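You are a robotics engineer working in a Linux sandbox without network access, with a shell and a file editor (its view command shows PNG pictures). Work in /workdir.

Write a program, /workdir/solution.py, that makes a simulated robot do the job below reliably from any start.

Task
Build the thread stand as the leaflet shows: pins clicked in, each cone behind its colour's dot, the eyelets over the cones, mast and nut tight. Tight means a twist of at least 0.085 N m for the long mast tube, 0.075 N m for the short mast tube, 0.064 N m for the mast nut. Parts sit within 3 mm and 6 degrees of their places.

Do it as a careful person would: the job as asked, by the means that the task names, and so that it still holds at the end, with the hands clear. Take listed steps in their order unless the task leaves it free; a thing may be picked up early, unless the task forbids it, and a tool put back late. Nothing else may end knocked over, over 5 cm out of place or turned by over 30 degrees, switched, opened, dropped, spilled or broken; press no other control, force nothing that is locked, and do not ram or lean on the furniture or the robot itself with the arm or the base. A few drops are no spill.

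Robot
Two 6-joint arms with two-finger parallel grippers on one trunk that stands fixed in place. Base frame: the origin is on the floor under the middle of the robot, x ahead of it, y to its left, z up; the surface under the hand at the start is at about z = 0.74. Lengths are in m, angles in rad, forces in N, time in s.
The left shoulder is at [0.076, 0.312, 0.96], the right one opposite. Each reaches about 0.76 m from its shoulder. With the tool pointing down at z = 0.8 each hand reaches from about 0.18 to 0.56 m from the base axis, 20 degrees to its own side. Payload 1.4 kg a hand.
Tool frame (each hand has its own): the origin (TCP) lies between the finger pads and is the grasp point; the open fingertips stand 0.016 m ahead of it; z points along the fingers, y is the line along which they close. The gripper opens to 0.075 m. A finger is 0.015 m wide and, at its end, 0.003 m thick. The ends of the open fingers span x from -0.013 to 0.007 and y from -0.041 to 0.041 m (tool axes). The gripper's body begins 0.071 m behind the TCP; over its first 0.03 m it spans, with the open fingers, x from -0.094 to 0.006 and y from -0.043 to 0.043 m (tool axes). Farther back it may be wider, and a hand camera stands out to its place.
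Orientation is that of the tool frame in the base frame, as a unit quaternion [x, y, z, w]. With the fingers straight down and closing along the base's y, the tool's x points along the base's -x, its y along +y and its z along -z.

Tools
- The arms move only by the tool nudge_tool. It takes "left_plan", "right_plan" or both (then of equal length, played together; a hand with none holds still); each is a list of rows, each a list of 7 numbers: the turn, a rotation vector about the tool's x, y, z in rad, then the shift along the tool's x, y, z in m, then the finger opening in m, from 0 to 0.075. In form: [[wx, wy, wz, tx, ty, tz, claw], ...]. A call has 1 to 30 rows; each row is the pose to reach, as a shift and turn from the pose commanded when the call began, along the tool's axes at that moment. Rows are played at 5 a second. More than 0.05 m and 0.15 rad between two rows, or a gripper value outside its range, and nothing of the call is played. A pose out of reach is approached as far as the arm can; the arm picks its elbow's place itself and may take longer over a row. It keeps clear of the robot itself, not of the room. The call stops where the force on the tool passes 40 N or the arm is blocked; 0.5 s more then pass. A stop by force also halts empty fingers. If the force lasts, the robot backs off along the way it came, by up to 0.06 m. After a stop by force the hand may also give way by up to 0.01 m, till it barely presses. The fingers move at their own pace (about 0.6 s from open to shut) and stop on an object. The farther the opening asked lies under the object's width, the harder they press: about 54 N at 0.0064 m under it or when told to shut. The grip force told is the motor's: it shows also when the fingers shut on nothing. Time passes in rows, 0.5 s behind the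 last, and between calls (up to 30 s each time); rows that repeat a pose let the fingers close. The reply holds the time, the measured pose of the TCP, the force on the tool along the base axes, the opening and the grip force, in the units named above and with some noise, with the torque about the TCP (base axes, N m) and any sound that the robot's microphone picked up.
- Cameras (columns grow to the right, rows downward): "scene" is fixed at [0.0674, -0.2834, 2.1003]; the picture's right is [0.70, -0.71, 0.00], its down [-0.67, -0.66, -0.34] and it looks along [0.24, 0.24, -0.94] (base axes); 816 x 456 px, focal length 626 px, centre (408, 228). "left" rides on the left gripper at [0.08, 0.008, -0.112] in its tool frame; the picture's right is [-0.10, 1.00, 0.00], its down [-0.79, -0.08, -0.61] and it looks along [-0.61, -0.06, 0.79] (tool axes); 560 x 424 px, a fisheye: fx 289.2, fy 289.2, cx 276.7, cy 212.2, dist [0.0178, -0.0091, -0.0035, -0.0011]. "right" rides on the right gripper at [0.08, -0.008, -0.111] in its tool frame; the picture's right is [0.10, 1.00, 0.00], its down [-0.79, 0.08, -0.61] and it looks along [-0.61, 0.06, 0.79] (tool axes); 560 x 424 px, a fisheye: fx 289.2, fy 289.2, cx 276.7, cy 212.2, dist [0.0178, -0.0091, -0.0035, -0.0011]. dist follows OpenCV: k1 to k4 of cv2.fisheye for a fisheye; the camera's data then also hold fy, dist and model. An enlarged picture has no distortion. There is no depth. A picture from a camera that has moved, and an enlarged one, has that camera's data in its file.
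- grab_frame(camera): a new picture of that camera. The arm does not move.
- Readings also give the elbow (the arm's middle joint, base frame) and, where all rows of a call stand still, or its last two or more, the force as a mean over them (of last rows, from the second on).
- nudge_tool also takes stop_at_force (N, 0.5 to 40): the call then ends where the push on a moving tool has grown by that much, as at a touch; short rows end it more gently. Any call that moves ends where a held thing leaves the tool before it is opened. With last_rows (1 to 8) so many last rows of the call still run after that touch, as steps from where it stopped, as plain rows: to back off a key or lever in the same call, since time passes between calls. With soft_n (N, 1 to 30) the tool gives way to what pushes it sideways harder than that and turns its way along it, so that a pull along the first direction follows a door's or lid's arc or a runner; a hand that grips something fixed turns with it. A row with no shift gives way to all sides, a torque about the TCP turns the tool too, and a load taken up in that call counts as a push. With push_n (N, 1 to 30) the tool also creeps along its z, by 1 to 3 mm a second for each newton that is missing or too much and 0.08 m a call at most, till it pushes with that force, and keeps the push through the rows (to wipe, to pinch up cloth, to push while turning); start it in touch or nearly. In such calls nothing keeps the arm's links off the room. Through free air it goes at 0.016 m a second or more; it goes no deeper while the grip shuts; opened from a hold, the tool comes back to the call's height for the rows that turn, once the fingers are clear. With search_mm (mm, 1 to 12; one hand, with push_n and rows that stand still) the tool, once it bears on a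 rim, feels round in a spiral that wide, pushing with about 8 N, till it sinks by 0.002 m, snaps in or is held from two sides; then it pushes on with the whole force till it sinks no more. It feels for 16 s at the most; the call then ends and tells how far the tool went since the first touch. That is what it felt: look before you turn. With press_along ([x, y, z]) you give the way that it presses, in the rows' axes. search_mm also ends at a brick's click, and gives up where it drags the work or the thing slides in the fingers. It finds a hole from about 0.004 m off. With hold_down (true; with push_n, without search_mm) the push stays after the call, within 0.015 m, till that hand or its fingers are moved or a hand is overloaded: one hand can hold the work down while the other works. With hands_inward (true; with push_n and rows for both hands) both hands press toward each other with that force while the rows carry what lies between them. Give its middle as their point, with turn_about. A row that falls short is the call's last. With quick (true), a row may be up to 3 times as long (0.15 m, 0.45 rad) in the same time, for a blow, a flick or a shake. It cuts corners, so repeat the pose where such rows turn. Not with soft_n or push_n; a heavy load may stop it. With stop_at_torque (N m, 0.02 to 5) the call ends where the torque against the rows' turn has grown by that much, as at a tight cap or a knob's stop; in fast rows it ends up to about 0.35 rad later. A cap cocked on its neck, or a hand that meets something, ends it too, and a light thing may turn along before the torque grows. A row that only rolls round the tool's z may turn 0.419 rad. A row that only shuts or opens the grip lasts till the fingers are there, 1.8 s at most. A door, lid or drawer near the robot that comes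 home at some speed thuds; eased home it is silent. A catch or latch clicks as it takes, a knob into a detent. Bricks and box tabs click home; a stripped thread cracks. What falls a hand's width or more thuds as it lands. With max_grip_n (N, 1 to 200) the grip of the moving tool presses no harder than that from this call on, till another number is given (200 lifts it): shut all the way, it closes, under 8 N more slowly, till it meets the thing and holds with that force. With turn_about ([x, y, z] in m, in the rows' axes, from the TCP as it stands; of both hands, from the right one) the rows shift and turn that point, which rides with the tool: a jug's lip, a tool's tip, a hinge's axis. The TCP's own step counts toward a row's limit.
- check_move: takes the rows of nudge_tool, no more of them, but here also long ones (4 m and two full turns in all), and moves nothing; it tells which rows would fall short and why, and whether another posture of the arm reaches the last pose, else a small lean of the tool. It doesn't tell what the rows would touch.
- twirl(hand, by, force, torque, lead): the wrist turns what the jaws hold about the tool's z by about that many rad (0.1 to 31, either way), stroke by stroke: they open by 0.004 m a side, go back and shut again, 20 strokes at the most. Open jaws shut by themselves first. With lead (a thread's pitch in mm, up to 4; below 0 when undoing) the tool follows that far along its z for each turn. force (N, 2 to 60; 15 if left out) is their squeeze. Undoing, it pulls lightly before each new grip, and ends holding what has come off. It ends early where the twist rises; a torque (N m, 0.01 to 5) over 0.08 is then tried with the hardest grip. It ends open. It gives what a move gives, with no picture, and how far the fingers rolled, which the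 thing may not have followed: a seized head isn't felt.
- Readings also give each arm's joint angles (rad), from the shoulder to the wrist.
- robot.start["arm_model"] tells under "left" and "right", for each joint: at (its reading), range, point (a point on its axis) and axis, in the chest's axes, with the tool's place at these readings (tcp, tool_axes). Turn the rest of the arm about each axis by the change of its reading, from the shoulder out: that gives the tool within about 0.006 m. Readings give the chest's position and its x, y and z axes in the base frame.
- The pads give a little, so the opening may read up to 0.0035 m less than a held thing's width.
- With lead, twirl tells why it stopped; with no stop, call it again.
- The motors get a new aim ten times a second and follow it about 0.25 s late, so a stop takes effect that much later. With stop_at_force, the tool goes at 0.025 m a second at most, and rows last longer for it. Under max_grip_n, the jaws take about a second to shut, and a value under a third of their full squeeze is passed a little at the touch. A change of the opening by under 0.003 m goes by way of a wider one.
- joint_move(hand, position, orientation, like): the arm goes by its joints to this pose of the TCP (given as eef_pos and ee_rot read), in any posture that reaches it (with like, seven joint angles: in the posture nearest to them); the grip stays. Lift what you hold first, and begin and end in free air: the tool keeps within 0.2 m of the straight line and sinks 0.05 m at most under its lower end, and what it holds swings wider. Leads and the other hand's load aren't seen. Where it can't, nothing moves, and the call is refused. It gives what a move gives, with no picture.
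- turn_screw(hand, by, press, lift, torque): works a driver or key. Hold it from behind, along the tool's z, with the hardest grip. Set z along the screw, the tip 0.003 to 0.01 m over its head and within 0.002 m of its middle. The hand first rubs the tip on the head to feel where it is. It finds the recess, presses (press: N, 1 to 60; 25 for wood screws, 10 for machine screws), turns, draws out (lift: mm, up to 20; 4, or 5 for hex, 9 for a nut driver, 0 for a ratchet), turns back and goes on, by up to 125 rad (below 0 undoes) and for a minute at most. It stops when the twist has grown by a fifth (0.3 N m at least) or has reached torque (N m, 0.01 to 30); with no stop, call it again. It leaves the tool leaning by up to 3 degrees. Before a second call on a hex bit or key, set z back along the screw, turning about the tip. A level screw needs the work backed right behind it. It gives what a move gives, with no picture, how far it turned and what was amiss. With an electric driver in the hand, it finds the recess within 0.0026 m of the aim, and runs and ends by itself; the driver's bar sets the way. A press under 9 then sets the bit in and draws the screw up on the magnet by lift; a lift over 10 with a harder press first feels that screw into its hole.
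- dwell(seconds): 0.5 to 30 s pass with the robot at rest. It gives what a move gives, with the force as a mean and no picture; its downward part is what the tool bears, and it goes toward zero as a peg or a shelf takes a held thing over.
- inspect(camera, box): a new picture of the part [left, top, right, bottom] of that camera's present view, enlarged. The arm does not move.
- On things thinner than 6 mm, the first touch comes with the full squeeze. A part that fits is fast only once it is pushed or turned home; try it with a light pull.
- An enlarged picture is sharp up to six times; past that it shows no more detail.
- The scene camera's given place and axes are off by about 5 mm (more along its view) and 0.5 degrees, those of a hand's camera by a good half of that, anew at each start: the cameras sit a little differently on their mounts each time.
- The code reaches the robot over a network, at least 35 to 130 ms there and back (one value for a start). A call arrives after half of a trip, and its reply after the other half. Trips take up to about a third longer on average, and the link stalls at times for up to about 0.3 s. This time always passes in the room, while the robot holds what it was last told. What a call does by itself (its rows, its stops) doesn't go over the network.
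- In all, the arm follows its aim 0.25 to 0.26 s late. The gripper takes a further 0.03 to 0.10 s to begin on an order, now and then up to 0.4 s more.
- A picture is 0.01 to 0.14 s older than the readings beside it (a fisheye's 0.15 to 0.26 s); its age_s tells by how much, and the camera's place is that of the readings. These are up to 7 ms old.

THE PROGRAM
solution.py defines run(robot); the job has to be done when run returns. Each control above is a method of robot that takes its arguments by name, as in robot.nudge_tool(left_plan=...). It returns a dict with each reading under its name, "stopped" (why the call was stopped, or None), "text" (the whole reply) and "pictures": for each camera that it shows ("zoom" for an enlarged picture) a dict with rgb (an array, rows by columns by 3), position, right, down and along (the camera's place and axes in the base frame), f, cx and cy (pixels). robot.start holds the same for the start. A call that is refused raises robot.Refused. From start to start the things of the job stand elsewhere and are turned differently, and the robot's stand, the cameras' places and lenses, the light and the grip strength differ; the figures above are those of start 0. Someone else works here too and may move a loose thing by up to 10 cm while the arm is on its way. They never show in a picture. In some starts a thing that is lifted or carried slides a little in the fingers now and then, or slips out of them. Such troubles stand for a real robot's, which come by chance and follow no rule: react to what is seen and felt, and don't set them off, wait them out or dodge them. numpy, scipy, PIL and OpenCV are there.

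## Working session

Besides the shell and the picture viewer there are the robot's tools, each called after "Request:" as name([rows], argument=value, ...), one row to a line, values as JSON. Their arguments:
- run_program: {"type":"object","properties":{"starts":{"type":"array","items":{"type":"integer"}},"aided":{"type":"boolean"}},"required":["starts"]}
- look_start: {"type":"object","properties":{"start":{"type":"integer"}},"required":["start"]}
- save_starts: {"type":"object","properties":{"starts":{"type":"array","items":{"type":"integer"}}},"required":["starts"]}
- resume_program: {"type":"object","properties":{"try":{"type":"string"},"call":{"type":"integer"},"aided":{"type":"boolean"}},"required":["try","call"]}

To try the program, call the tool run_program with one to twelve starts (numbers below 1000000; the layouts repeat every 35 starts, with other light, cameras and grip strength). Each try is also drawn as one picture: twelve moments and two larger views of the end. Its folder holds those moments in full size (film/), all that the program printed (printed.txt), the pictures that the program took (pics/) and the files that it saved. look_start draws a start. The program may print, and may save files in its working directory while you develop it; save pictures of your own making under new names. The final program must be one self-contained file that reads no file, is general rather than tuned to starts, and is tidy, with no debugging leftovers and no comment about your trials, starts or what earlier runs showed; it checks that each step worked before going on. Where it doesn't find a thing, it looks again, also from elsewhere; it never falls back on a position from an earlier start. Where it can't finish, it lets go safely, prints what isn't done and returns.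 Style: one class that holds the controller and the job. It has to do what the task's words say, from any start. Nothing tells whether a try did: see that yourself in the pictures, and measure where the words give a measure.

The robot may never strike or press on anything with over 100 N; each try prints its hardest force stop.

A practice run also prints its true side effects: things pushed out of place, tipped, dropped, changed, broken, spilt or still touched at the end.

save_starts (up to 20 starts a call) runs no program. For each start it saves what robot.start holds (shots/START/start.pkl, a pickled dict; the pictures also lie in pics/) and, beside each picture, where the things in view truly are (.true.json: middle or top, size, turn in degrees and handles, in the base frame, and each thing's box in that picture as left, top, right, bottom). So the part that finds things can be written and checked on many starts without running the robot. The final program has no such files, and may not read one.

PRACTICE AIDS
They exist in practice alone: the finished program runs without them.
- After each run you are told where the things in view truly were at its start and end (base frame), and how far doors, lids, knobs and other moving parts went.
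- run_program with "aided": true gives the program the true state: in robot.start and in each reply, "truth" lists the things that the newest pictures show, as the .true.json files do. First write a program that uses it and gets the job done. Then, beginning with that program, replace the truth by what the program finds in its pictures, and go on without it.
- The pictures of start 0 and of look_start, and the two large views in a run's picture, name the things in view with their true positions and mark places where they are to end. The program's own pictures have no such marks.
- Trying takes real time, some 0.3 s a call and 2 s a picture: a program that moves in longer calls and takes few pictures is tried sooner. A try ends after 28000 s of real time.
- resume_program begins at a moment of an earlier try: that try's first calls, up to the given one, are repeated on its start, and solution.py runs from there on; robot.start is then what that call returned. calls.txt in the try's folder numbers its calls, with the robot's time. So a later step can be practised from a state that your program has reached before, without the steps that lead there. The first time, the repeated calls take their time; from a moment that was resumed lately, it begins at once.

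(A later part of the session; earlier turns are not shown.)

```bash
cd /workdir && cat src/m_class.py
```

```text
# ---------------------------------------------------------------- the arm's errors and bulk

FIT_SPREAD = np.r_[np.array([8, 1, 1, 3, 2, 2]) * DEG, [0.06] * 3, [0.0015] * 3, [0.35 * DEG] * 3, [0.012] * 3]
STIFFNESS = np.array([200, 200, 200, 12, 12, 12])
LINK_RADIUS, FAR = 0.045, 0.03
TABLE_HEIGHT = 0.74


def true_frames(arm, q, fit):
    """Where the tool and the camera truly are at these read joint angles, by a fit of the arm's errors."""
    tool = shifted(arm.root, fit[6:9]) @ forward(arm.links, q + joint_errors(arm, q, fit)) @ pose(fit[9:12])
    return tool, tool @ pose(turn=spin(fit[12:15])) @ arm.eye


def joint_errors(arm, q, fit):
    """Fixed offsets, and sag that grows with each pitch joint's lever to the hand's weight."""
    tool, chain = forward(arm.links, q, joints=True)
    lever = (chain[..., 3:, :] + 0.06 * tool[..., None, :3, 2] - chain[..., :3, :])[..., :2]
    errors = np.zeros(np.shape(q)) + fit[:6]
    errors[..., 1:4] += (0.015 + fit[15:18]) * (lever[..., 0] * np.cos(q[..., :1]) + lever[..., 1] * np.sin(q[..., :1]))
    return errors


def fit_errors(arm):
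    """The arm's errors that best explain all its sightings of the plate's marks.
    The pattern within a picture counts for more than its place, which the joints' play blurs."""
    q = np.array([s.q for s in arm.sightings])
    owner = np.concatenate([[k] * len(s.points) for k, s in enumerate(arm.sightings)])
    points, seen = (np.vstack([getattr(s, name) for s in arm.sightings]) for name in ('points', 'rays'))
    weights = (np.eye(len(owner)) - 0.82 * (owner[:, None] == owner) / np.bincount(owner)[owner]) / 0.001

    def misses(scaled):
        cameras = true_frames(arm, q, scaled * FIT_SPREAD)[1][owner]
        due = unit(np.einsum('nij,ni->nj', cameras[:, :3, :3], points - cameras[:, :3, 3]))
        return np.r_[(weights @ (due - seen)).ravel(), scaled]

    return least_squares(misses, arm.fit / FIT_SPREAD, loss='soft_l1', f_scale=3, max_nfev=25).x * FIT_SPREAD


def information(arm, q):
    """What a sighting of the plate's marks from each of some postures tells about the arm's errors."""
    seen = np.array([unit(carry(inverse(true_frames(arm, q, arm.fit + step * FIT_SPREAD)[1]), MARKS)) for step in 1e-3 * np.eye(19, 18)])
    slopes = (seen[:18] - seen[18]).reshape(18, len(q), 3 * len(MARKS)) / (1e-3 * 0.004)
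    return np.einsum('anm,bnm->nab', slopes, slopes)


def pushing(arm, q, point, force):
    """The angles that the soft joints have to aim at, for a point on the tool to push straight down with a force."""
    heights = carry(forward(arm.links, q + 1e-4 * np.eye(7, 6)), point)[:, 2]
    return q - force * (heights[:6] - heights[6]) / 1e-4 / STIFFNESS


def link_balls(arm, q):
    """Points along the arm from the elbow to the wrist."""
    chain = carry(arm.root, forward(arm.links, q, joints=True)[1]) + arm.fit[6:9]
    mix = np.array([[0.5, 0.5, 0, 0], [0, 1, 0, 0], [0, 0.75, 0.25, 0], [0, 0.5, 0.5, 0], [0, 0.25, 0.75, 0], [0, 0, 1, 0], [0, 0, 0, 1]])
    return mix @ chain


# ---------------------------------------------------------------- the controller and the job

class ThreadStandBuilder:

    def __init__(self, robot):
        self.robot = robot
        self.reply = start = robot.start
        chest = pose(start['chest position'], np.array(start['chest axes']).T)
        self.arms = {}
        for side in SIDES:
            model, lens = start['arm_model'][side], view_of(start['pictures'][side])
            tool = chest @ pose(model['tcp'], Rotation.from_matrix(np.array(model['tool_axes']).T).as_matrix())
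            mount = inverse(tool) @ lens.told
            self.arms[side] = Record(links=links_of(start, side), root=pose([-0.4, 0, TABLE - TABLE_HEIGHT]), fit=np.zeros(18),
                                     sightings=[], lens=lens, mount=mount, eye=mount, eye_shifts=[], masks={},
                                     aim=tool, trim=np.zeros(3), opening=OPEN, held=None, barred=[])
        self.plate = np.eye(4)
        self.stud = Record(kind='stud', colour=None, frame=pose(STUD), seat=pose(STUD))
        self.parts = [self.stud] + [Record(kind=kind, colour=colour, frame=None, seat=None, home=None, doubted=None) for kind, colour in KIT]
        self.fixtures = [BENCH.cloud]
        self.leaflet = ANY_LEAFLET / 1000
        self.searching = True
        self.clicks = 0
        self.slipped = False

    # ------------------------------------------------------------ readings

    def call(self, name, **arguments):
        reply = getattr(self.robot, name)(**arguments)
        if 'left_eef_pos' in reply:
            self.reply = reply
        self.clicks += any(sound in str(reply.get('heard')) for sound in ('snap', 'click'))
        self.slipped |= 'left the tool' in str(reply.get('stopped'))
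        return reply

    def read(self, side):
        return pose(self.reply[side + '_eef_pos'], Rotation.from_quat(self.reply[side + '_ee_rot']).as_matrix())

    def gap(self, side):
        return self.reply[side + '_finger_gap']

    def to_true(self, side, read):
        arm = self.arms[side]
        return true_frames(arm, backward(arm.links, read)[0], arm.fit)[0]

    def joints_for(self, side, tool):
        """The joint angles to be read where the tool truly has these poses, and the room to their limits."""
        arm = self.arms[side]
        q, room = backward(arm.links, inverse(shifted(arm.root, arm.fit[6:9])) @ tool @ pose(-arm.fit[9:12]))
        q = q - joint_errors(arm, q, arm.fit)
        return q, np.minimum(room, np.minimum(q - arm.links.limits[:, 0], arm.links.limits[:, 1] - q).min(axis=-1))

    def tool(self, side):
        return self.to_true(side, self.read(side))

    def aim(self, side):
        """Where a hand's present command is meant to bring it."""
        return shifted(self.to_true(side, self.arms[side].aim), -self.arms[side].trim)

    def frame_of(self, part):
        for side, arm in self.arms.items():
            if arm.held is part:
                return self.tool(side) @ part.grip
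        return part.frame if part.seat is None else self.plate @ part.seat

    def known(self, skip=()):
        """The shape and pose of each part whose place is known."""
        return [(SHAPES[part.kind], self.frame_of(part)) for part in self.parts
                if part.frame is not None and not any(part is one for one in skip)]

    # ------------------------------------------------------------ moving

    def commands(self, side, poses):
        """The poses to ask for, so that the tool comes to these true ones."""
        arm = self.arms[side]
        return forward(arm.links, self.joints_for(side, shifted(np.reshape(poses, (-1, 4, 4)), arm.trim))[0])

    def rows(self, side, commands, opening):
        steps = inverse(self.arms[side].aim) @ np.array(commands)
        return np.c_[spin_of(steps[:, :3, :3]), steps[:, :3, 3], np.full(len(steps), opening)]

    def play(self, side, poses, opening=None, **options):
        """Takes the tool through true poses with the fingers at one opening. True if nothing stopped it."""
        arm = self.arms[side]
        arm.opening = arm.opening if opening is None else opening
        rows, last = [], arm.aim
        for goal in self.commands(side, poses):
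            distance, angle = apart(last, goal)
            count = max(1, int(np.ceil(max(distance / 0.049, angle / 0.147))))
            rows.extend(between(last, goal, np.arange(1, count + 1) / count))
            last = goal
        while rows:
            plan = self.rows(side, rows[:30], arm.opening)
            count = int(np.argmax(np.r_[np.linalg.norm(plan[:, :3], axis=1), 9] > 2.8))
            reply = self.call('nudge_tool', **{side + '_plan': plan[:count].tolist()}, **options)
            arm.aim, rows = rows[count - 1], rows[count:]
            distance, angle = apart(arm.aim, self.read(side))
            if reply['stopped'] or ('out of reach' in reply['text'] and (distance > 0.005 or angle > 2 * DEG)):
                arm.aim = self.read(side)
                return False
        return True

    def make_up(self, side, tool, gains):
        """Trims the coming commands by a share of what the soft joints have left over, at the fingers or at the foot of what they hold."""
        arm = self.arms[side]
        point = arm.held.grip[:3, 3] if arm.held else np.zeros(3)
        miss = carry(tool, point) - carry(self.tool(side), point)
        arm.trim = np.clip(arm.trim + gains * miss.clip(-0.008, 0.008), -0.015, 0.015)
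        return np.linalg.norm(miss)

    def steer(self, side, tool, gains=0.7):
        """Goes to a pose near by and comes to rest there. Gives how far off it is."""
        return self.make_up(side, tool, gains) if self.play(side, [tool] * 2) else np.inf

    def close_in(self, side, tool, stand_off):
        """Brings the open fingers along their length to a pose. True if nothing was in their way."""
        trim = self.arms[side].trim
        for step, back in enumerate((*np.arange(stand_off - 0.008, 0.002, -0.009), 0, 0, 0)):
            miss = self.steer(side, tool @ pose(-back * UP))
            if miss > (0.007 if step > 1 else 0.02):
                self.arms[side].trim = trim
                return False
            if back == 0 and miss < 0.001:
                break
        return True

    # ------------------------------------------------------------ keeping clear

    def surroundings(self, side, skip=(), alone=False):
        """What a hand has to keep clear of, as balls and big solids; alone leaves the other arm out."""
        arm, other = self.arms[side], self.arms[OTHER[side]]
        clouds = self.fixtures + [carry(frame, shape.cloud) for shape, frame in self.known([arm.held, *skip])]
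        balls = [np.pad(np.vstack(clouds), ((0, 0), (0, 1)))]
        if not alone:
            links = link_balls(other, backward(other.links, other.aim)[0])
            balls += [np.c_[carry(self.aim(OTHER[side]), HAND_BALLS[:, :3]), HAND_BALLS[:, 3] + 0.03],
                      np.c_[links, np.full(len(links), LINK_RADIUS + 0.02)]]
        solids = [*GROUND, WALL, faces_of(1000 * self.leaflet), *self.trunk(side)]
        solids += [UNSEEN] * self.searching
        return Record(centres=np.vstack(balls)[:, :3].T.copy(), radii=np.vstack(balls)[:, 3], few=np.vstack([balls[0][::19], *balls[1:]]),
                      solids=np.array(solids))

    def trunk(self, side):
        arm = self.arms[side]
        return solids_at(TRUNK, shifted(arm.root, arm.fit[6:9]))

    def clearance(self, side, tools, gap, around, load=None):
        """How near the arm comes to anything at each of these poses, up to FAR; load is a held part."""
        solids, corners = gripper(gap).solids, gripper(gap).corners
        if load:
            solids = np.vstack([solids, solids_at(SHAPES[load.kind].solids, load.grip)])
            corners = np.vstack([corners, carry(load.grip, SHAPES[load.kind].cloud[::3])])
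        low, high = corners.min(axis=0)[:, None] - FAR, corners.max(axis=0)[:, None] + FAR
        links = link_balls(self.arms[side], self.joints_for(side, tools)[0])
        rooms = np.minimum(outside(around.solids, carry(tools, corners)).min(axis=1) + 0.003,
                           (cdist(links.reshape(-1, 3), around.few[:, :3]) - around.few[:, 3]).reshape(len(tools), -1).min(axis=1) - LINK_RADIUS)
        for k in np.flatnonzero(rooms > -0.002):
            local = tools[k, :3, :3].T @ (around.centres - tools[k, :3, 3:])
            near = np.maximum(low - local, local - high).max(axis=0) < around.radii
            rooms[k] = min(rooms[k], (outside(solids, local[:, near].T) - around.radii[near]).min(initial=FAR))
        return np.minimum(rooms, FAR)

    def way_to(self, side, goal, gap):
        """Poses that lead through free air to a goal, round whatever is in the way; None if there are none."""
        arm = self.arms[side]
        around, load = self.surroundings(side), arm.held
        ends = np.array([self.aim(side), goal])
        first, last = self.joints_for(side, ends)[0]
        tight = self.clearance(side, ends, gap, around, load) - 0.002

        def poses(q):
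            return true_frames(arm, q, arm.fit)[0]

        def leg(a, b, step):
            distance, angle = apart(*poses(np.array([a, b])))
            count = int(max(distance / 0.045, angle / 0.135, np.abs(b - a).max() / 0.16) / step) + 1
            return poses(np.linspace(a, b, count + 1)[1:])

        def free(a, b):
            tools = leg(a, b, 0.35)
            away = np.linalg.norm(tools[:, None, :3, 3] - ends[:, :3, 3], axis=2)
            needed = np.minimum((np.minimum(tight, 0.012) + 0.15 * away).min(axis=1), 0.022)
            return all((self.clearance(side, tools[k::5], gap, around, load) >= needed[k::5]).all() for k in range(min(5, len(tools))))

        def vias(end, count):
            shifts = [up * UP - back * end[:3, 2] for up in (0, 0.03, 0.06, 0.1, 0.15, 0.22) for back in (0, 0.05, 0.1)]
            tools = [shifted(end, np.array(shifts[1:]))]
            if count:
                random = np.random.default_rng(1)
                places = end[:3, 3] + random.normal([-0.05, 0, 0.1], [0.07, 0.1, 0.06], (count, 3))
                tools.append(pose(places, spin(random.normal(0, 0.4, (count, 3))) @ end[:3, :3]))
            q, room = self.joints_for(side, np.vstack(tools))
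            return list(q[room > 0.02])

        for count in (0, 30, 150):
            outs, ins, known = [first] + vias(ends[0], count), [last] + vias(ends[1], count), {}
            ways = sorted(itertools.product(range(len(outs)), range(len(ins))), key=lambda way: sum(
                np.abs(b - a).max() + 0.1 * np.any(a != b) for a, b in itertools.pairwise([first, outs[way[0]], ins[way[1]], last])))
            for i, j in ways:
                legs = ((('out', i), first, outs[i]), ((i, j), outs[i], ins[j]), (('in', j), ins[j], last))
                legs = [(key, a, b) for key, a, b in legs if np.any(a != b)]
                if all(known[key] if key in known else known.setdefault(key, free(a, b)) for key, a, b in legs[::2] + legs[1:2]):
                    return [tool for _, a, b in legs for tool in (*leg(a, b, 1), poses(b))] or [goal]
                if len(known) > 400:
                    break
        return None

    def travel(self, side, goal, opening=None):
        """Takes the hand through free air to a pose. True if it got there."""
        way = self.way_to(side, goal, max(self.gap(side), opening or 0))
        arrived = way is not None and self.play(side, way, opening)
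        if arrived:
            self.make_up(side, goal, 0.4)
        return arrived

    def park(self, side, opening=None):
        """Takes a hand out of the way, high up on its own side."""
        rest = self.to_true(side, pose([0.27, 0.37 * SIGN[side], 1.04], leaning(0.2 * SIGN[side], 0.2)))
        for _ in range(4):
            if apart(self.aim(side), rest)[0] < 0.02 or self.travel(side, rest, opening):
                return
            self.play(side, shifted(self.tool(side), 0.025 * UP))
< truncated lines 284-327 >
...      + [solids_at(shape.solids, frame) for shape, frame in self.known(skip)])

    def outlooks(self, side, middles, dips, reaches, step=15):
        """Reachable tool poses from which the camera has a point in the clear part of its picture."""
        heading, dip, reach = (grid.ravel() for grid in np.meshgrid(np.arange(-150, 151, step) * DEG, np.array(dips) * DEG, reaches))
        eyes = np.reshape(middles, (-1, 1, 3)) - reach[:, None] * leaning(heading, np.pi / 2 - dip)[:, :, 2]
        turns = leaning(heading, np.pi / 2 - dip - 18 * DEG)
        tools = pose(eyes - turns @ self.arms[side].eye[:3, 3], turns).reshape(-1, 4, 4)
        return tools[self.joints_for(side, tools)[1] > 0.08]

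    def in_sight(self, side, tools, points):
        """For each tool pose and each point, whether the camera would show it past the gripper."""
        arm = self.arms[side]
        local = carry(inverse(tools @ arm.eye), points)
        shown = (sample(self.free_mask(side), to_pixels(arm.lens, local)) > 0.99) & (local[..., 2] > 0.05)
        for row, eye in zip(shown, (tools @ arm.eye)[:, :3, 3]):
            row[row] = ~blocked(self.trunk(side), eye, points[row], 0.005)[:, 0]
        return shown

    def go_to_best(self, side, tools, costs, suits=lambda tool: True):
        """Takes a hand to the cheapest of some poses that is clear and suits. Gives that pose's number, or None."""
        around, failures = self.surroundings(side), 0
        for k in np.argsort(costs):
            if costs[k] == np.inf or failures == 3:
                break
            if self.clearance(side, tools[k:k + 1], self.gap(side), around)[0] > 0.02 and suits(tools[k]):
                if self.travel(side, tools[k]):
                    return k
                failures += 1
        return None

    def journey(self, side, tools):
        """How far the joints have to turn for each of these poses."""
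        arm = self.arms[side]
        return np.abs(self.joints_for(side, tools)[0] - backward(arm.links, arm.aim)[0]).max(axis=-1)

    def look_at(self, sides, points, skip=(), eyes=(), dips=(35, 50, 65, 80, 100)):
        """Takes one of some hands to where its camera shows all of some points, and from another direction than
        from the given eyes. Gives that hand, or None."""
        middle, options = np.mean(points, axis=0), []
        for side in sides:
            tools = self.outlooks(side, middle, dips, np.array([0.19, 0.23, 0.28, 0.34]) + 0.7 * np.ptp(points, axis=0).max() ** 1.5)
            sights = middle - (tools @ self.arms[side].eye)[:, :3, 3]
            alike = np.max((unit(sights) @ unit(middle - np.reshape(eyes, (-1, 3))).T) ** 2, axis=1, initial=0)
            costs = 2 * alike + 3 * np.linalg.norm(sights, axis=1) + 0.1 * self.journey(side, tools)
            options.append((side, tools, np.where(self.in_sight(side, tools, points).all(axis=1), costs, np.inf)))
        for side, tools, costs in sorted(options, key=lambda option: option[2].min(initial=np.inf)):
            if len(sides) > 1:
                self.park(OTHER[side])
            screens, eye = self.screens(side, skip, own=False), self.arms[side].eye[:3, 3]
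            if self.go_to_best(side, tools, costs, lambda tool: not blocked(screens, carry(tool, eye), points, 0.004).any()) is not None:
                return side
        return None

    # ------------------------------------------------------------ getting to know the arms and the table

    def find_fingertips(self, view):
        """Learns from a picture of the open fingers how the camera really sits on the hand."""
        arm = self.arms[view.side]
        fit = fit_shape(FINGERTIPS, np.eye(4), [(Record(rgb=view.rgb, f=view.f, bend=view.bend, centre=view.centre, pose=arm.mount), [])], slides(0.003, 0.003, 0.003))
        if fit.share > 0.7:
            arm.eye_shifts.append(fit.frame[:3, 3])
            arm.eye = shifted(arm.mount, -np.median(arm.eye_shifts, axis=0))

    def learn_from(self, view):
        """Fits the arm's errors anew if the view shows the plate's marks."""
        arm = self.arms[view.side]
        if len(arm.eye_shifts) < 3:
            self.find_fingertips(view)
        marks, pixels = match_marks(self.place_view(view))
        if len(marks) >= 5:
            arm.sightings.append(Record(q=view.q, points=MARKS[marks], rays=local_rays(view, pixels)))
            arm.fit = fit_errors(arm)
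        return view

    def find_plate(self, side):
        """Looks about until the plate shows, and makes its frame the one that this arm works in."""
        arm = self.arms[side]
        for middle in ((0.03, 0), (0.03, 0.15), (0.03, -0.15), (-0.1, 0), (0.15, 0), (0.03, 0.3), (0.03, -0.3)):
            tools = self.outlooks(side, [*middle, 0], (55, 65), (0.33, 0.38))
            if self.go_to_best(side, tools, np.abs(tools[:, 0, 1]) + 3 * tools[:, 0, 3]) is not None:
                view = self.take(side)
                plate = plate_in(view, 0.0)
                if plate is not None:
                    for one in (arm, self.arms[OTHER[side]]):
                        one.root = one.root if one.sightings else inverse(plate) @ one.root
                    return self.learn_from(view)
        raise RuntimeError('the base plate is not to be seen')

    def calibrate(self, side):
        """Looks at the plate's marks in postures as unlike as can be, to learn where the hand truly is."""
        arm = self.arms[side]
        views = [self.find_plate(side)]
        for _ in range(12):
            if len(arm.sightings) >= 8:
                break
            middles = list(itertools.product([-0.018], (-0.15, -0.06, 0, 0.06, 0.15), (0, 0.06)))
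            tools = self.outlooks(side, middles, (22, 33, 45, 60, 75), (0.21, 0.27, 0.33))
            tools = tools[self.in_sight(side, tools, MARKS).all(axis=1)]
            so_far = np.eye(18) + information(arm, np.array([view.q for view in views])).sum(axis=0)
            gains = np.linalg.slogdet(so_far + information(arm, self.joints_for(side, tools)[0]))[1]
            if self.go_to_best(side, tools, 0.1 * self.journey(side, tools) - gains) is not None:
                views.append(self.learn_from(self.take(side)))
        if len(arm.sightings) < 4:
            raise RuntimeError("the %s camera does not make out the plate's marks" % side)
        return views

    def survey(self, cells, views=(), times=3, most=16, learn=False):
        """Takes pictures until each of some places has been seen from several directions."""
        views, middles = list(views), cells[np.unique(np.rint(cells[:, :2] / 0.11), axis=0, return_index=True)[1]]

        def sights(eyes, shown):
            ways = cells - eyes[:, None]
            return unit(ways) * (shown & (np.linalg.norm(ways, axis=2) < 0.45) & (unit(ways)[..., 2] < -0.55))[..., None]

        def worth(ways, earlier):
            return np.linalg.norm(ways, axis=-1) * np.clip((1 - np.einsum('...nd,vnd->...nv', ways, earlier).max(axis=-1)) / 0.08, 0, 1)

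        options = {}
        for side in SIDES:
            tools = self.outlooks(side, middles, (50, 62, 75), (0.28, 0.34), 30)
            tools = tools[tools[:, 2, 3] > 0.16]
            options[side] = tools, sights((tools @ self.arms[side].eye)[:, :3, 3], self.in_sight(side, tools, cells))
        for _ in range(most):
            earlier, need = np.zeros((1, len(cells), 3)), np.full(len(cells), float(times))
            for view in views:
                ways = sights(view.pose[None, :3, 3], sample(view.free, project(view, cells)[None]) > 0.99)
                earlier, need = np.vstack([earlier, ways]), np.maximum(need - worth(ways[0], earlier), 0)
            gains = {side: worth(ways, earlier) @ need / (1 + 0.1 * self.journey(side, tools)) for side, (tools, ways) in options.items()}
            side = max(SIDES, key=lambda side: gains[side].max(initial=0) * (1.3 if views and views[-1].side == side else 1))
            tools, ways = options[side]
            if gains[side].max(initial=0) < 0.04 * len(cells):
                break
            self.park(OTHER[side])
            k = self.go_to_best(side, tools, np.where(gains[side] > 0.02 * len(cells), -gains[side], np.inf))
            if k is None:
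                options[side] = tools[:0], ways[:0]
            else:
                views.append(self.learn_from(self.take(side)) if learn else self.take(side))
        return [self.place_view(view) for view in views]

    def take_stock(self):
        """Gets to know both arms, looks over the table and finds every part."""
        views = []
        for side in SIDES:
            self.park(OTHER[side])
            views += self.calibrate(side)
        views = self.survey(table_cells(0.04), views, times=4, learn=True)
        edge = find_leaflet(views)
        if edge is not None:
            self.leaflet = carry(edge, LEAFLET / 1000)
        self.search(views, table_cells(0.005))
        for part in self.parts[1:]:
            for place in HANDLING[part.kind].rests:
                part.home = part.frame
                self.fixtures.append(carry(part.frame, [*place, 0]) * [1, 1, 0] + BOARD * UP + SHAPES['rest'].cloud)

    def candidates(self, kind, colour, count, views, cells):
        """Where some pictures seem to show a kind of part, apart from the parts whose places are known."""
        known = [carry(frame, piece) for shape, frame in self.known() for piece in shape.pieces]
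        if kind == 'arm':
            found = find_arm(views, cells, known)
        elif hasattr(SHAPES[kind], 'shaft'):
            found = find_rods(kind, views, cells, known, count)
        else:
            found = find_blobs(kind, colour or 'dark', views, cells, known, count)
        leaflet = faces_of(1000 * self.leaflet)[None]
        return sorted((one for one in found if outside(leaflet, one.frame[:3, 3]) > 0), key=lambda one: -one.score)

    def look_closer(self, part, frame):
        """Looks from near by and from several sides at what may be a part. Gives the best fit of its outline."""
        shape, sides, views, sights = SHAPES[part.kind], SIDES, [], []
        middle = carry(frame, shape.middle)
        for _ in range(3):
            side = self.look_at(sides, carry(frame, shape.middle + np.outer([-0.3, 0.3], shape.span)), (), [view.pose[:3, 3] for view in views])
            if side:
                sides = [side]
                views.append(self.take(side))
                sights.append(self.sight(side, part, frame, middle + circle(8, 0.5 * shape.span.min() + 0.012)))
        guesses = [one.frame for one in self.candidates(part.kind, part.colour, 1, views, table_cells(0.004, middle, 0.12 if part.kind == 'arm' else 0.02))]
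        fits = [fit_views(shape, guess, sights, slides(0.0025, 0.0025, 0.002) + sways(part, 0.02 if guess[2, 2] > 0.99 else 0.06))
                for guess in [frame, *guesses]]
        print('    closer', sides, len(sights), *['%s %d %.2f %s' % (mm(carry(f.frame, shape.middle)), np.arccos(min(1, f.frame[2, 2])) / DEG, f.share, self.tr(part, f.frame)) for f in [max(fits, key=lambda fit: fit.share)]])  #DBG
        return max(fits, key=lambda fit: fit.share)

    def find(self, part, views, cells, dismissed):
        """Gives a part the pose of the likeliest candidate that bears a closer look; so too the like parts that are missing."""
        shape, lost = SHAPES[part.kind], [one for one in self.missing() if (one.kind, one.colour) == (part.kind, part.colour)]
        for one in self.candidates(part.kind, part.colour, len(lost) + 3, views, cells):
            middle, room = carry(one.frame, shape.middle), 0.7 * shape.span.min() + 0.004
            taken = [carry(frame, other.middle) for other, frame in self.known()]
            if lost and one.score > FAINT and np.linalg.norm(taken + dismissed - middle, axis=1).min() > room:
                print('   cand', part.kind, part.colour, np.round(middle * 1000), round(np.degrees(np.arccos(min(1, one.frame[2, 2])))), round(one.score, 2), self.tr(part, one.frame))  #DBG
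                if one.score < SURE or one.frame[2, 2] < 0.99:
                    fit = self.look_closer(part, one.frame)
                    one = Record(frame=fit.frame if fit.share > 0.28 else one.frame, score=one.score + (fit.share - 0.2) * (fit.seen > 20))
                if one.score < LIKELY or np.linalg.norm(taken - carry(one.frame, shape.middle), axis=1).min() < room:
                    dismissed.append(middle)
                else:
                    lost.pop().frame = one.frame

    def search(self, views, cells):
        """Finds every part whose place is not known, taking more pictures for as long as one is missing."""
        for attempt in range(5):
            for part in {(part.kind, part.colour): part for part in self.missing()}.values():
                self.find(part, views, cells, [])
                for view in views:
                    view.maps.clear()
            if not self.missing():
                self.searching = False
                return
            cells = table_cells(0.005)
            views = self.survey(table_cells(0.04), views if attempt % 2 == 0 else (), times=4 + attempt // 2)
        raise RuntimeError('a %s is not to be found' % self.missing()[0].kind)

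    def find_again(self, part, place):
        """Looks for a part that is not where it was thought to be, first round that place."""
        part.frame = part.seat = None
        for side in SIDES:
            self.park(side, OPEN)
        self.searching = True
        self.search(self.survey(table_cells(0.03, place, 0.13)), table_cells(0.005, place, 0.16))

    def keep_watch(self):
        """Looks whether the parts that stand about loose are still where they were, and finds those that are not."""
        for side in SIDES:
            self.park(side, OPEN)
        loose = [part for part in self.parts if part.seat is None and part.kind in ('cone', 'holder')]
        views = [Record(**{**vars(self.take(side)), 'reach': 0.7}) for side in SIDES if loose]
        for part in loose:
            shape, middle = SHAPES[part.kind], carry(part.frame, SHAPES[part.kind].middle)
            others = [carry(frame, piece) for other, frame in self.known([part]) for piece in other.pieces]
            clear = [view for view in (without(view, others, middle) for view in views) if shown(view, carry(part.frame, shape.hull)).mean() > 0.5]
            score = functools.partial(silhouette_scores, shape, part.colour or 'dark', views=3 * clear)
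            print('   watch', part.kind, part.colour, len(clear), round(improve(shape, score, middle, part.frame[:3, 2], 0.004, 0).score, 2), self.tr(part, part.frame))  #DBG
            if clear and improve(shape, score, middle, part.frame[:3, 2], 0.004, 0).score < FAINT and self.look_closer(part, part.frame).share < FAINT:
                self.find_again(part, middle)

    def missing(self):
        return [part for part in self.parts if part.frame is None]
```

```bash
cd /workdir && sed -n 282,330p src/m_class.py; cat src/n_plan.py; cat src/e_kit.py
```

```text
                return
            self.play(side, shifted(self.tool(side), 0.025 * UP))
        raise RuntimeError('the %s hand could not get out of the way' % side)

    # ------------------------------------------------------------ looking

    def place_view(self, view):
        arm = self.arms[view.side]
        view.tool, view.pose = true_frames(arm, view.q, arm.fit)
        return view

    def take(self, side, box=None):
        """A picture from a hand's camera, whole or enlarged, with the pose that it was truly taken from."""
        arm = self.arms[side]
        if box is None:
            view = view_of(self.call('grab_frame', camera=side)['pictures'][side])
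        else:
            view = view_of(self.call('inspect', camera=side, box=[int(round(v)) for v in box])['pictures']['zoom'])
        view.side, view.gap = side, self.gap(side)
        view.q = backward(arm.links, view.told @ inverse(arm.mount))[0]
        self.place_view(view)
        if box is None:
            view.free = self.free_mask(side) * unhidden(view, view.pose, self.trunk(side))
        return view

    def zoom(self, side, points, margin=20):
        """An enlarged picture that shows these points."""
        arm = self.arms[side]
        pixels = to_pixels(arm.lens, carry(inverse(self.tool(side) @ arm.eye), np.reshape(points, (-1, 3))))
        size = np.array(arm.lens.rgb.shape[1::-1])
        low = np.clip(pixels.min(axis=0) - margin, 0, size - 30)
        return self.take(side, [*low, *np.clip(pixels.max(axis=0) + margin, low + 30, size)])

    def free_mask(self, side):
        """Which pixels of a hand's camera see past its own gripper."""
        arm, gap = self.arms[side], round(self.gap(side) / 0.003) * 0.003
        if gap not in arm.masks:
            arm.masks[gap] = unhidden(arm.lens, arm.eye, gripper(gap).solids[:8])
        return arm.masks[gap]

    def screens(self, side, skip=(), own=True):
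        """The solids that may hide something from a hand's camera."""
        other = OTHER[side]
        return np.vstack([solids_at(gripper(self.gap(side)).solids[:7 * own], self.tool(side)), self.trunk(side),
                          solids_at(gripper(self.gap(other)).solids, self.tool(other))]
                         + [solids_at(shape.solids, frame) for shape, frame in self.known(skip)])

    def outlooks(self, side, middles, dips, reaches, step=15):
        """Reachable tool poses from which the camera has a point in the clear part of its picture."""

    # ------------------------------------------------------------ choosing grips

    def efforts(self, side, part, tools, rise, twist=None):
        """How tight it gets, at the joints' limits and near other things, to come to tool poses along the fingers or
        from above, and to twist there about a point. Infinite where it cannot be done, or where the same row holds a better pose."""
        paths = [tools, tools @ pose(-STAND_OFF * UP), shifted(tools, rise * UP), tools @ pose(-STAND_OFF / 2 * UP), shifted(tools, rise / 2 * UP)]
        paths = np.stack(paths + [swung(tools, twist, -angle) for angle in (0.4, 0.8) if twist is not None], axis=-3)
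        room, askew = self.joints_for(side, paths)[1].min(axis=-1), np.abs(tools[..., 2, 1])
        across = np.logaddexp(0, 10 * (0.05 - SIGN[side] * carry(tools, -0.2 * UP)[..., 1]))
        least = np.where((room > 0.03) & (askew < 0.35), 0.05 / np.clip(room, 0.03, 0.5) + askew + 0.3 * across, np.inf)
        for barred in self.arms[side].barred:
            least[np.abs((tools - barred) * [1, 1, 1, 12]).max(axis=(-2, -1)) < 0.2] = np.inf
        around, efforts = self.surroundings(side, [part], alone=True), np.full(room.shape, np.inf)
        rows, gap = np.arange(len(least)), HANDLING[part.kind].opening
        for best in np.argsort(least, axis=1).T:
            worth = least[rows, best] + 0.6 < (np.inf if part.kind == 'arm' else efforts.min(axis=1))
            row, column, clear = rows[worth], best[worth], np.full(worth.sum(), 0.02)
            for step in range(paths.shape[2]):
                if (clear > 0.003).any():
                    live = clear > 0.003
                    clear[live] = np.minimum(clear[live], self.clearance(side, paths[row[live], column[live], step], gap, around))
            efforts[row, column] = np.where(clear > 0.003, least[row, column] + 0.008 / clear.clip(0.003), np.inf)
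        return efforts

    def seat_efforts(self, side, part, errand, grasps):
        """The efforts of bringing a part to its seat with each of some grasps, and how far above the seat to let go."""
        handling, seat = HANDLING[part.kind], self.plate @ errand.seat
        efforts = np.array([40 * early + self.efforts(side, part, shifted(seat, early * UP) @ grasps, errand.depth + HOVER - early,
                                                      seat[:3, 3] if handling.thread else None) for early in handling.early])
        return efforts.min(axis=0), handling.early[efforts.argmin(axis=0)]

    def pick_efforts(self, part, frame):
        """For each hand and each grasp: the tool's pose and the effort of taking a part up from a pose, or of putting it there."""
        tools = (frame if part.kind == 'arm' else levelled(frame)) @ HANDLING[part.kind].grasps
        return tools, np.array([self.efforts(side, part, tools, LIFT) for side in SIDES])

    def best_pick(self, part, picks, then):
        """The hand and the grasp that best serve both to take a part up and for what follows."""
        (tools, efforts), handling = picks, HANDLING[part.kind]
        total = efforts + (then if part.kind == 'arm' else then.min(axis=-1, keepdims=True)) + handling.costs
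        hand, *k = np.unravel_index(total.argmin(), total.shape)
        return Record(part=part, side=SIDES[hand], tool=tools[tuple(k)], grasp=handling.grasps[tuple(k)], effort=total.min(), stages=[], rough=False)

    def resting_places(self, part, axes=None):
        """Poses in which a part can be put down: in its own rest, or on free, level ground (there with given axes, if any)."""
        shape, cells = SHAPES[part.kind], table_cells(0.015)
        if part.home is not None:
            yield part.home
        things = np.vstack([carry(frame, other.cloud) for other, frame in self.known([part])] + self.fixtures)
        room = np.minimum(cdist(cells[:, :2], things[:, :2]).min(axis=1), np.minimum(cells[:, 0] + 0.19, 0.1 - cells[:, 0]))
        room = np.minimum(room, outside(self.trunk('left'), cells + 0.05 * UP) - 0.06)
        votes = (np.minimum(room, 0.07) - 0.08 * np.abs(cells[:, 1])) * (room > 0.025)
        lying = list(circle(8, np.cos(shape.taper)) - np.sin(shape.taper) * UP) if part.kind != 'arm' else []
        for axis, k in itertools.product(axes or [UP] * HANDLING[part.kind].stands + lying, peaks(cells, votes, 0.07, 0, 7)):
            frame = resting(shape, cells[k], axis)
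            if cdist(carry(frame, shape.cloud)[:, :2], things[:, :2]).min() > 0.012:
                yield frame

    def plan_regrip(self, part, picks, seating):
        """How to take a part up and where to put it down, so that it can then be gripped for its seat."""
        best = Record(effort=np.inf)
        for count, stage in enumerate(self.resting_places(part) if picks[1].min() < np.inf else ()):
            staging = self.pick_efforts(part, stage)
            plan = self.best_pick(part, picks, staging[1])
            plan.effort += self.best_pick(part, staging, seating).effort
            if plan.effort < best.effort:
                best, plan.stages = plan, [stage]
            if best.effort < 4 + 0.3 * count:
                break
        return best

    def plan_fetch(self, part):
        """How to pinch a stubby part round its middle, however it lies, just to get it out into the open."""
        middle = SHAPES[part.kind].middle
        plan = self.best_pick(part, self.pick_efforts(part, pose(carry(part.frame, middle) - middle - 0.003 * UP)), np.zeros((2, 1, 1)))
        plan.grasp, plan.stages, plan.rough = inverse(part.frame) @ plan.tool, list(self.resting_places(part, [part.frame[:3, 2]])), True
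        return plan

    def plan(self, parts, errand):
        """Which of some like parts to take and how; where no grasp serves for both ends, also where to put it down between."""
        seating = np.array([self.seat_efforts(side, parts[0], errand, HANDLING[errand.kind].grasps)[0] for side in SIDES])
        picks = [self.pick_efforts(part, part.frame) for part in parts]
        plans = [self.best_pick(part, pick, seating) for part, pick in zip(parts, picks)]
        for part, pick in zip(parts, picks):
            if min(plan.effort for plan in plans) == np.inf:
                plans.append(self.plan_regrip(part, pick, seating))
            if min(plan.effort for plan in plans) == np.inf and errand.kind in ('holder', 'nut'):
                plans.append(self.plan_fetch(part))
        best = min(plans, key=lambda plan: plan.effort)
        if best.effort == np.inf:
            raise RuntimeError('no grip reaches the %s and its seat' % errand.name)
        return best

    def plan_strokes(self, part):
        """The hand, and its poses about a threaded part's axis, for the longest strokes that there is room for."""
        handling, headings, best = HANDLING[part.kind], np.arange(180, -181, -7.5) * DEG, Record(merit=0)
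        height, ahead = handling.hold
        for side, lean in itertools.product(SIDES, np.array([45, 35, 25, 52]) * DEG):
            around = self.surroundings(side, [part], alone=True)
            grasps = pose((height + 0.0005) * UP, leaning(headings, lean)) @ pose(-ahead * UP)
            tools = pose(self.frame_of(part)[:3, 3]) @ np.array([grasps, grasps @ pose(-0.035 * UP)])
            room = self.joints_for(side, tools)[1]
            room = np.minimum(room.clip(max=0.15), 14 * self.clearance(side, tools.reshape(-1, 4, 4), handling.opening, around).reshape(2, -1))
            for first, last in itertools.combinations(np.flatnonzero(room.min(axis=0) > 0.04), 2):
                least = room[0, first:last + 1].min()
                merit = headings[first] - headings[last] + 5 * least - 0.6 * abs(lean - 45 * DEG) - 0.1 * SIGN[side] * (headings[first] + headings[last])
                if least > 0.04 and 5 < last - first < 18 and merit > best.merit:
                    best = Record(merit=merit, side=side, grasps=grasps[first:last + 1])
        if not best.merit:
            raise RuntimeError('there is no room to turn the %s' % part.kind)
        return best


# ---------------------------------------------------------------- the kit

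KIT = [('cone', colour) for colour in COLOURS] + [(kind, None) for kind in 4 * ['holder'] + ['nut', 'arm', 'long tube', 'short tube'] + 4 * ['pin']]
HOVER, STAND_OFF, LIFT, REST_DEPTH = 0.02, 0.05, 0.035, 0.014
PECKS = np.vstack([np.zeros(3), circle(6, 0.0018), circle(12, 0.0035)])
SURE, LIKELY, FAINT = 0.6, 0.5, 0.3
LEANS = (-60, -45, -25, 0, 15, 30, 38, 45, 52, 60, 67, 75, 90, 112, 135)


def handling(holds, width, opening, squeeze, stands=False, early=(0,), rests=(), headings=range(0, 360, 10), leans=LEANS, thread=None):
    """How a kind of part is handled; lengths in mm, forces in N.
    holds: the heights where it may be pinched, each with how far ahead of the pads' middle; width: what the fingers then span.
    stands: whether it may be stood on the table. early: how far above its seat it may be let go.
    rests: where blocks stand under it on the board."""
    options = np.array([(height / 1000, ahead / 1000, lean, 0.6 * rank + abs(lean - 0.75))
                        for rank, (height, ahead) in enumerate(holds) for lean in np.array(leans) * DEG])
    grasps = pose(options[:, None, :1] * UP, leaning(np.array(headings) * DEG, options[:, 2:3])) @ pose(-options[:, None, 1:2] * UP)
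    return Record(grasps=grasps, costs=options[:, 3:], hold=options[0, :2], width=width / 1000, opening=opening / 1000, squeeze=squeeze,
                  stands=stands, early=np.array(early) / 1000, rests=np.array(rests) / 1000, thread=thread)


def thread(run, turns, squeezes, twists):
    """run: how far (mm) a part is drawn in by its thread, in about so many turns. It is turned with the first squeeze (N) until
    the first twist (N m) is felt, and pulled up with the second. The mast is made tighter than the nut, lest the nut turn it."""
    return Record(run=run / 1000, turns=turns, squeezes=squeezes, twists=twists)


HANDLING = {
    'cone': handling([(78, 0)], 39, 58, 30, stands=True),
    'holder': handling([(21, 4), (25, 9)], 33, 54, 30, stands=True, early=(0, 15, 30)),
    'nut': handling([(14, 8), (10, 12)], 24, 40, 25, stands=True, thread=thread(6, 6.3, (16, 24), (0.09, 0.12))),
    'arm': handling([(11, 8)], 18, 36, 40, rests=[(0, -70), (0, 70)], headings=(77, 83, 90, 97, 103, 257, 263, 270, 277, 283),
                    leans=(0, 15, 30, 38, 45, 49, 52, 54)),
    'pin': handling([(80, 0), (84, 12)], 8, 30, 200, rests=[(0, 0)]),
    'long tube': handling([(100, 0), (90, 10)], 17, 40, 200, rests=[(0, 0)], thread=thread(4, 3, (32, 200), (0.12, 0.25))),
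    'short tube': handling([(68, 0), (64, 10)], 14, 36, 200, rests=[(0, 0)], thread=thread(4, 3, (32, 200), (0.12, 0.23))),
}


def errand(kind, place, depth, guide, colour=None):
    """A step of the leaflet: a part goes to a place, depth (mm) below the mouth where it meets its guide (None: a hole)."""
    return Record(kind=kind, colour=colour, seat=pose(place), depth=depth / 1000, guide=guide, name=' '.join(filter(None, (colour, kind))))


ERRANDS = ([errand('long tube', STUD, 14, 'stud'), errand('short tube', STUD + 0.115 * UP, 12, 'long tube')]
           + [errand('pin', hole - 0.011 * UP, 11, None) for hole in HOLES[::-1]]
           + [errand('holder', hole + 0.003 * UP, 83, 'pin') for hole in HOLES[::-1]]
           + [errand('cone', hole, 86, 'holder', colour) for hole, colour in zip(HOLES[::-1], COLOURS[::-1])]
           + [errand('arm', STUD + 0.195 * UP, 24, 'short tube'), errand('nut', STUD + 0.209 * UP, 10, 'short tube')])


def sways(part, size):
    """The ways in which a part may be turned from its pose, as far as they show."""
    return tilts(size, size, 2 * size * (part.kind == 'arm'))


def levelled(frame):
    """A round part's frame turned about its own axis until its y is level."""
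    across = unit(np.cross(UP, frame[:3, 2])) if abs(frame[2, 2]) < 0.99 else unit(np.cross(frame[:3, 2], [1, 0, 0]))
    return pose(frame[:3, 3], np.stack([np.cross(across, frame[:3, 2]), across, frame[:3, 2]], axis=1))
```

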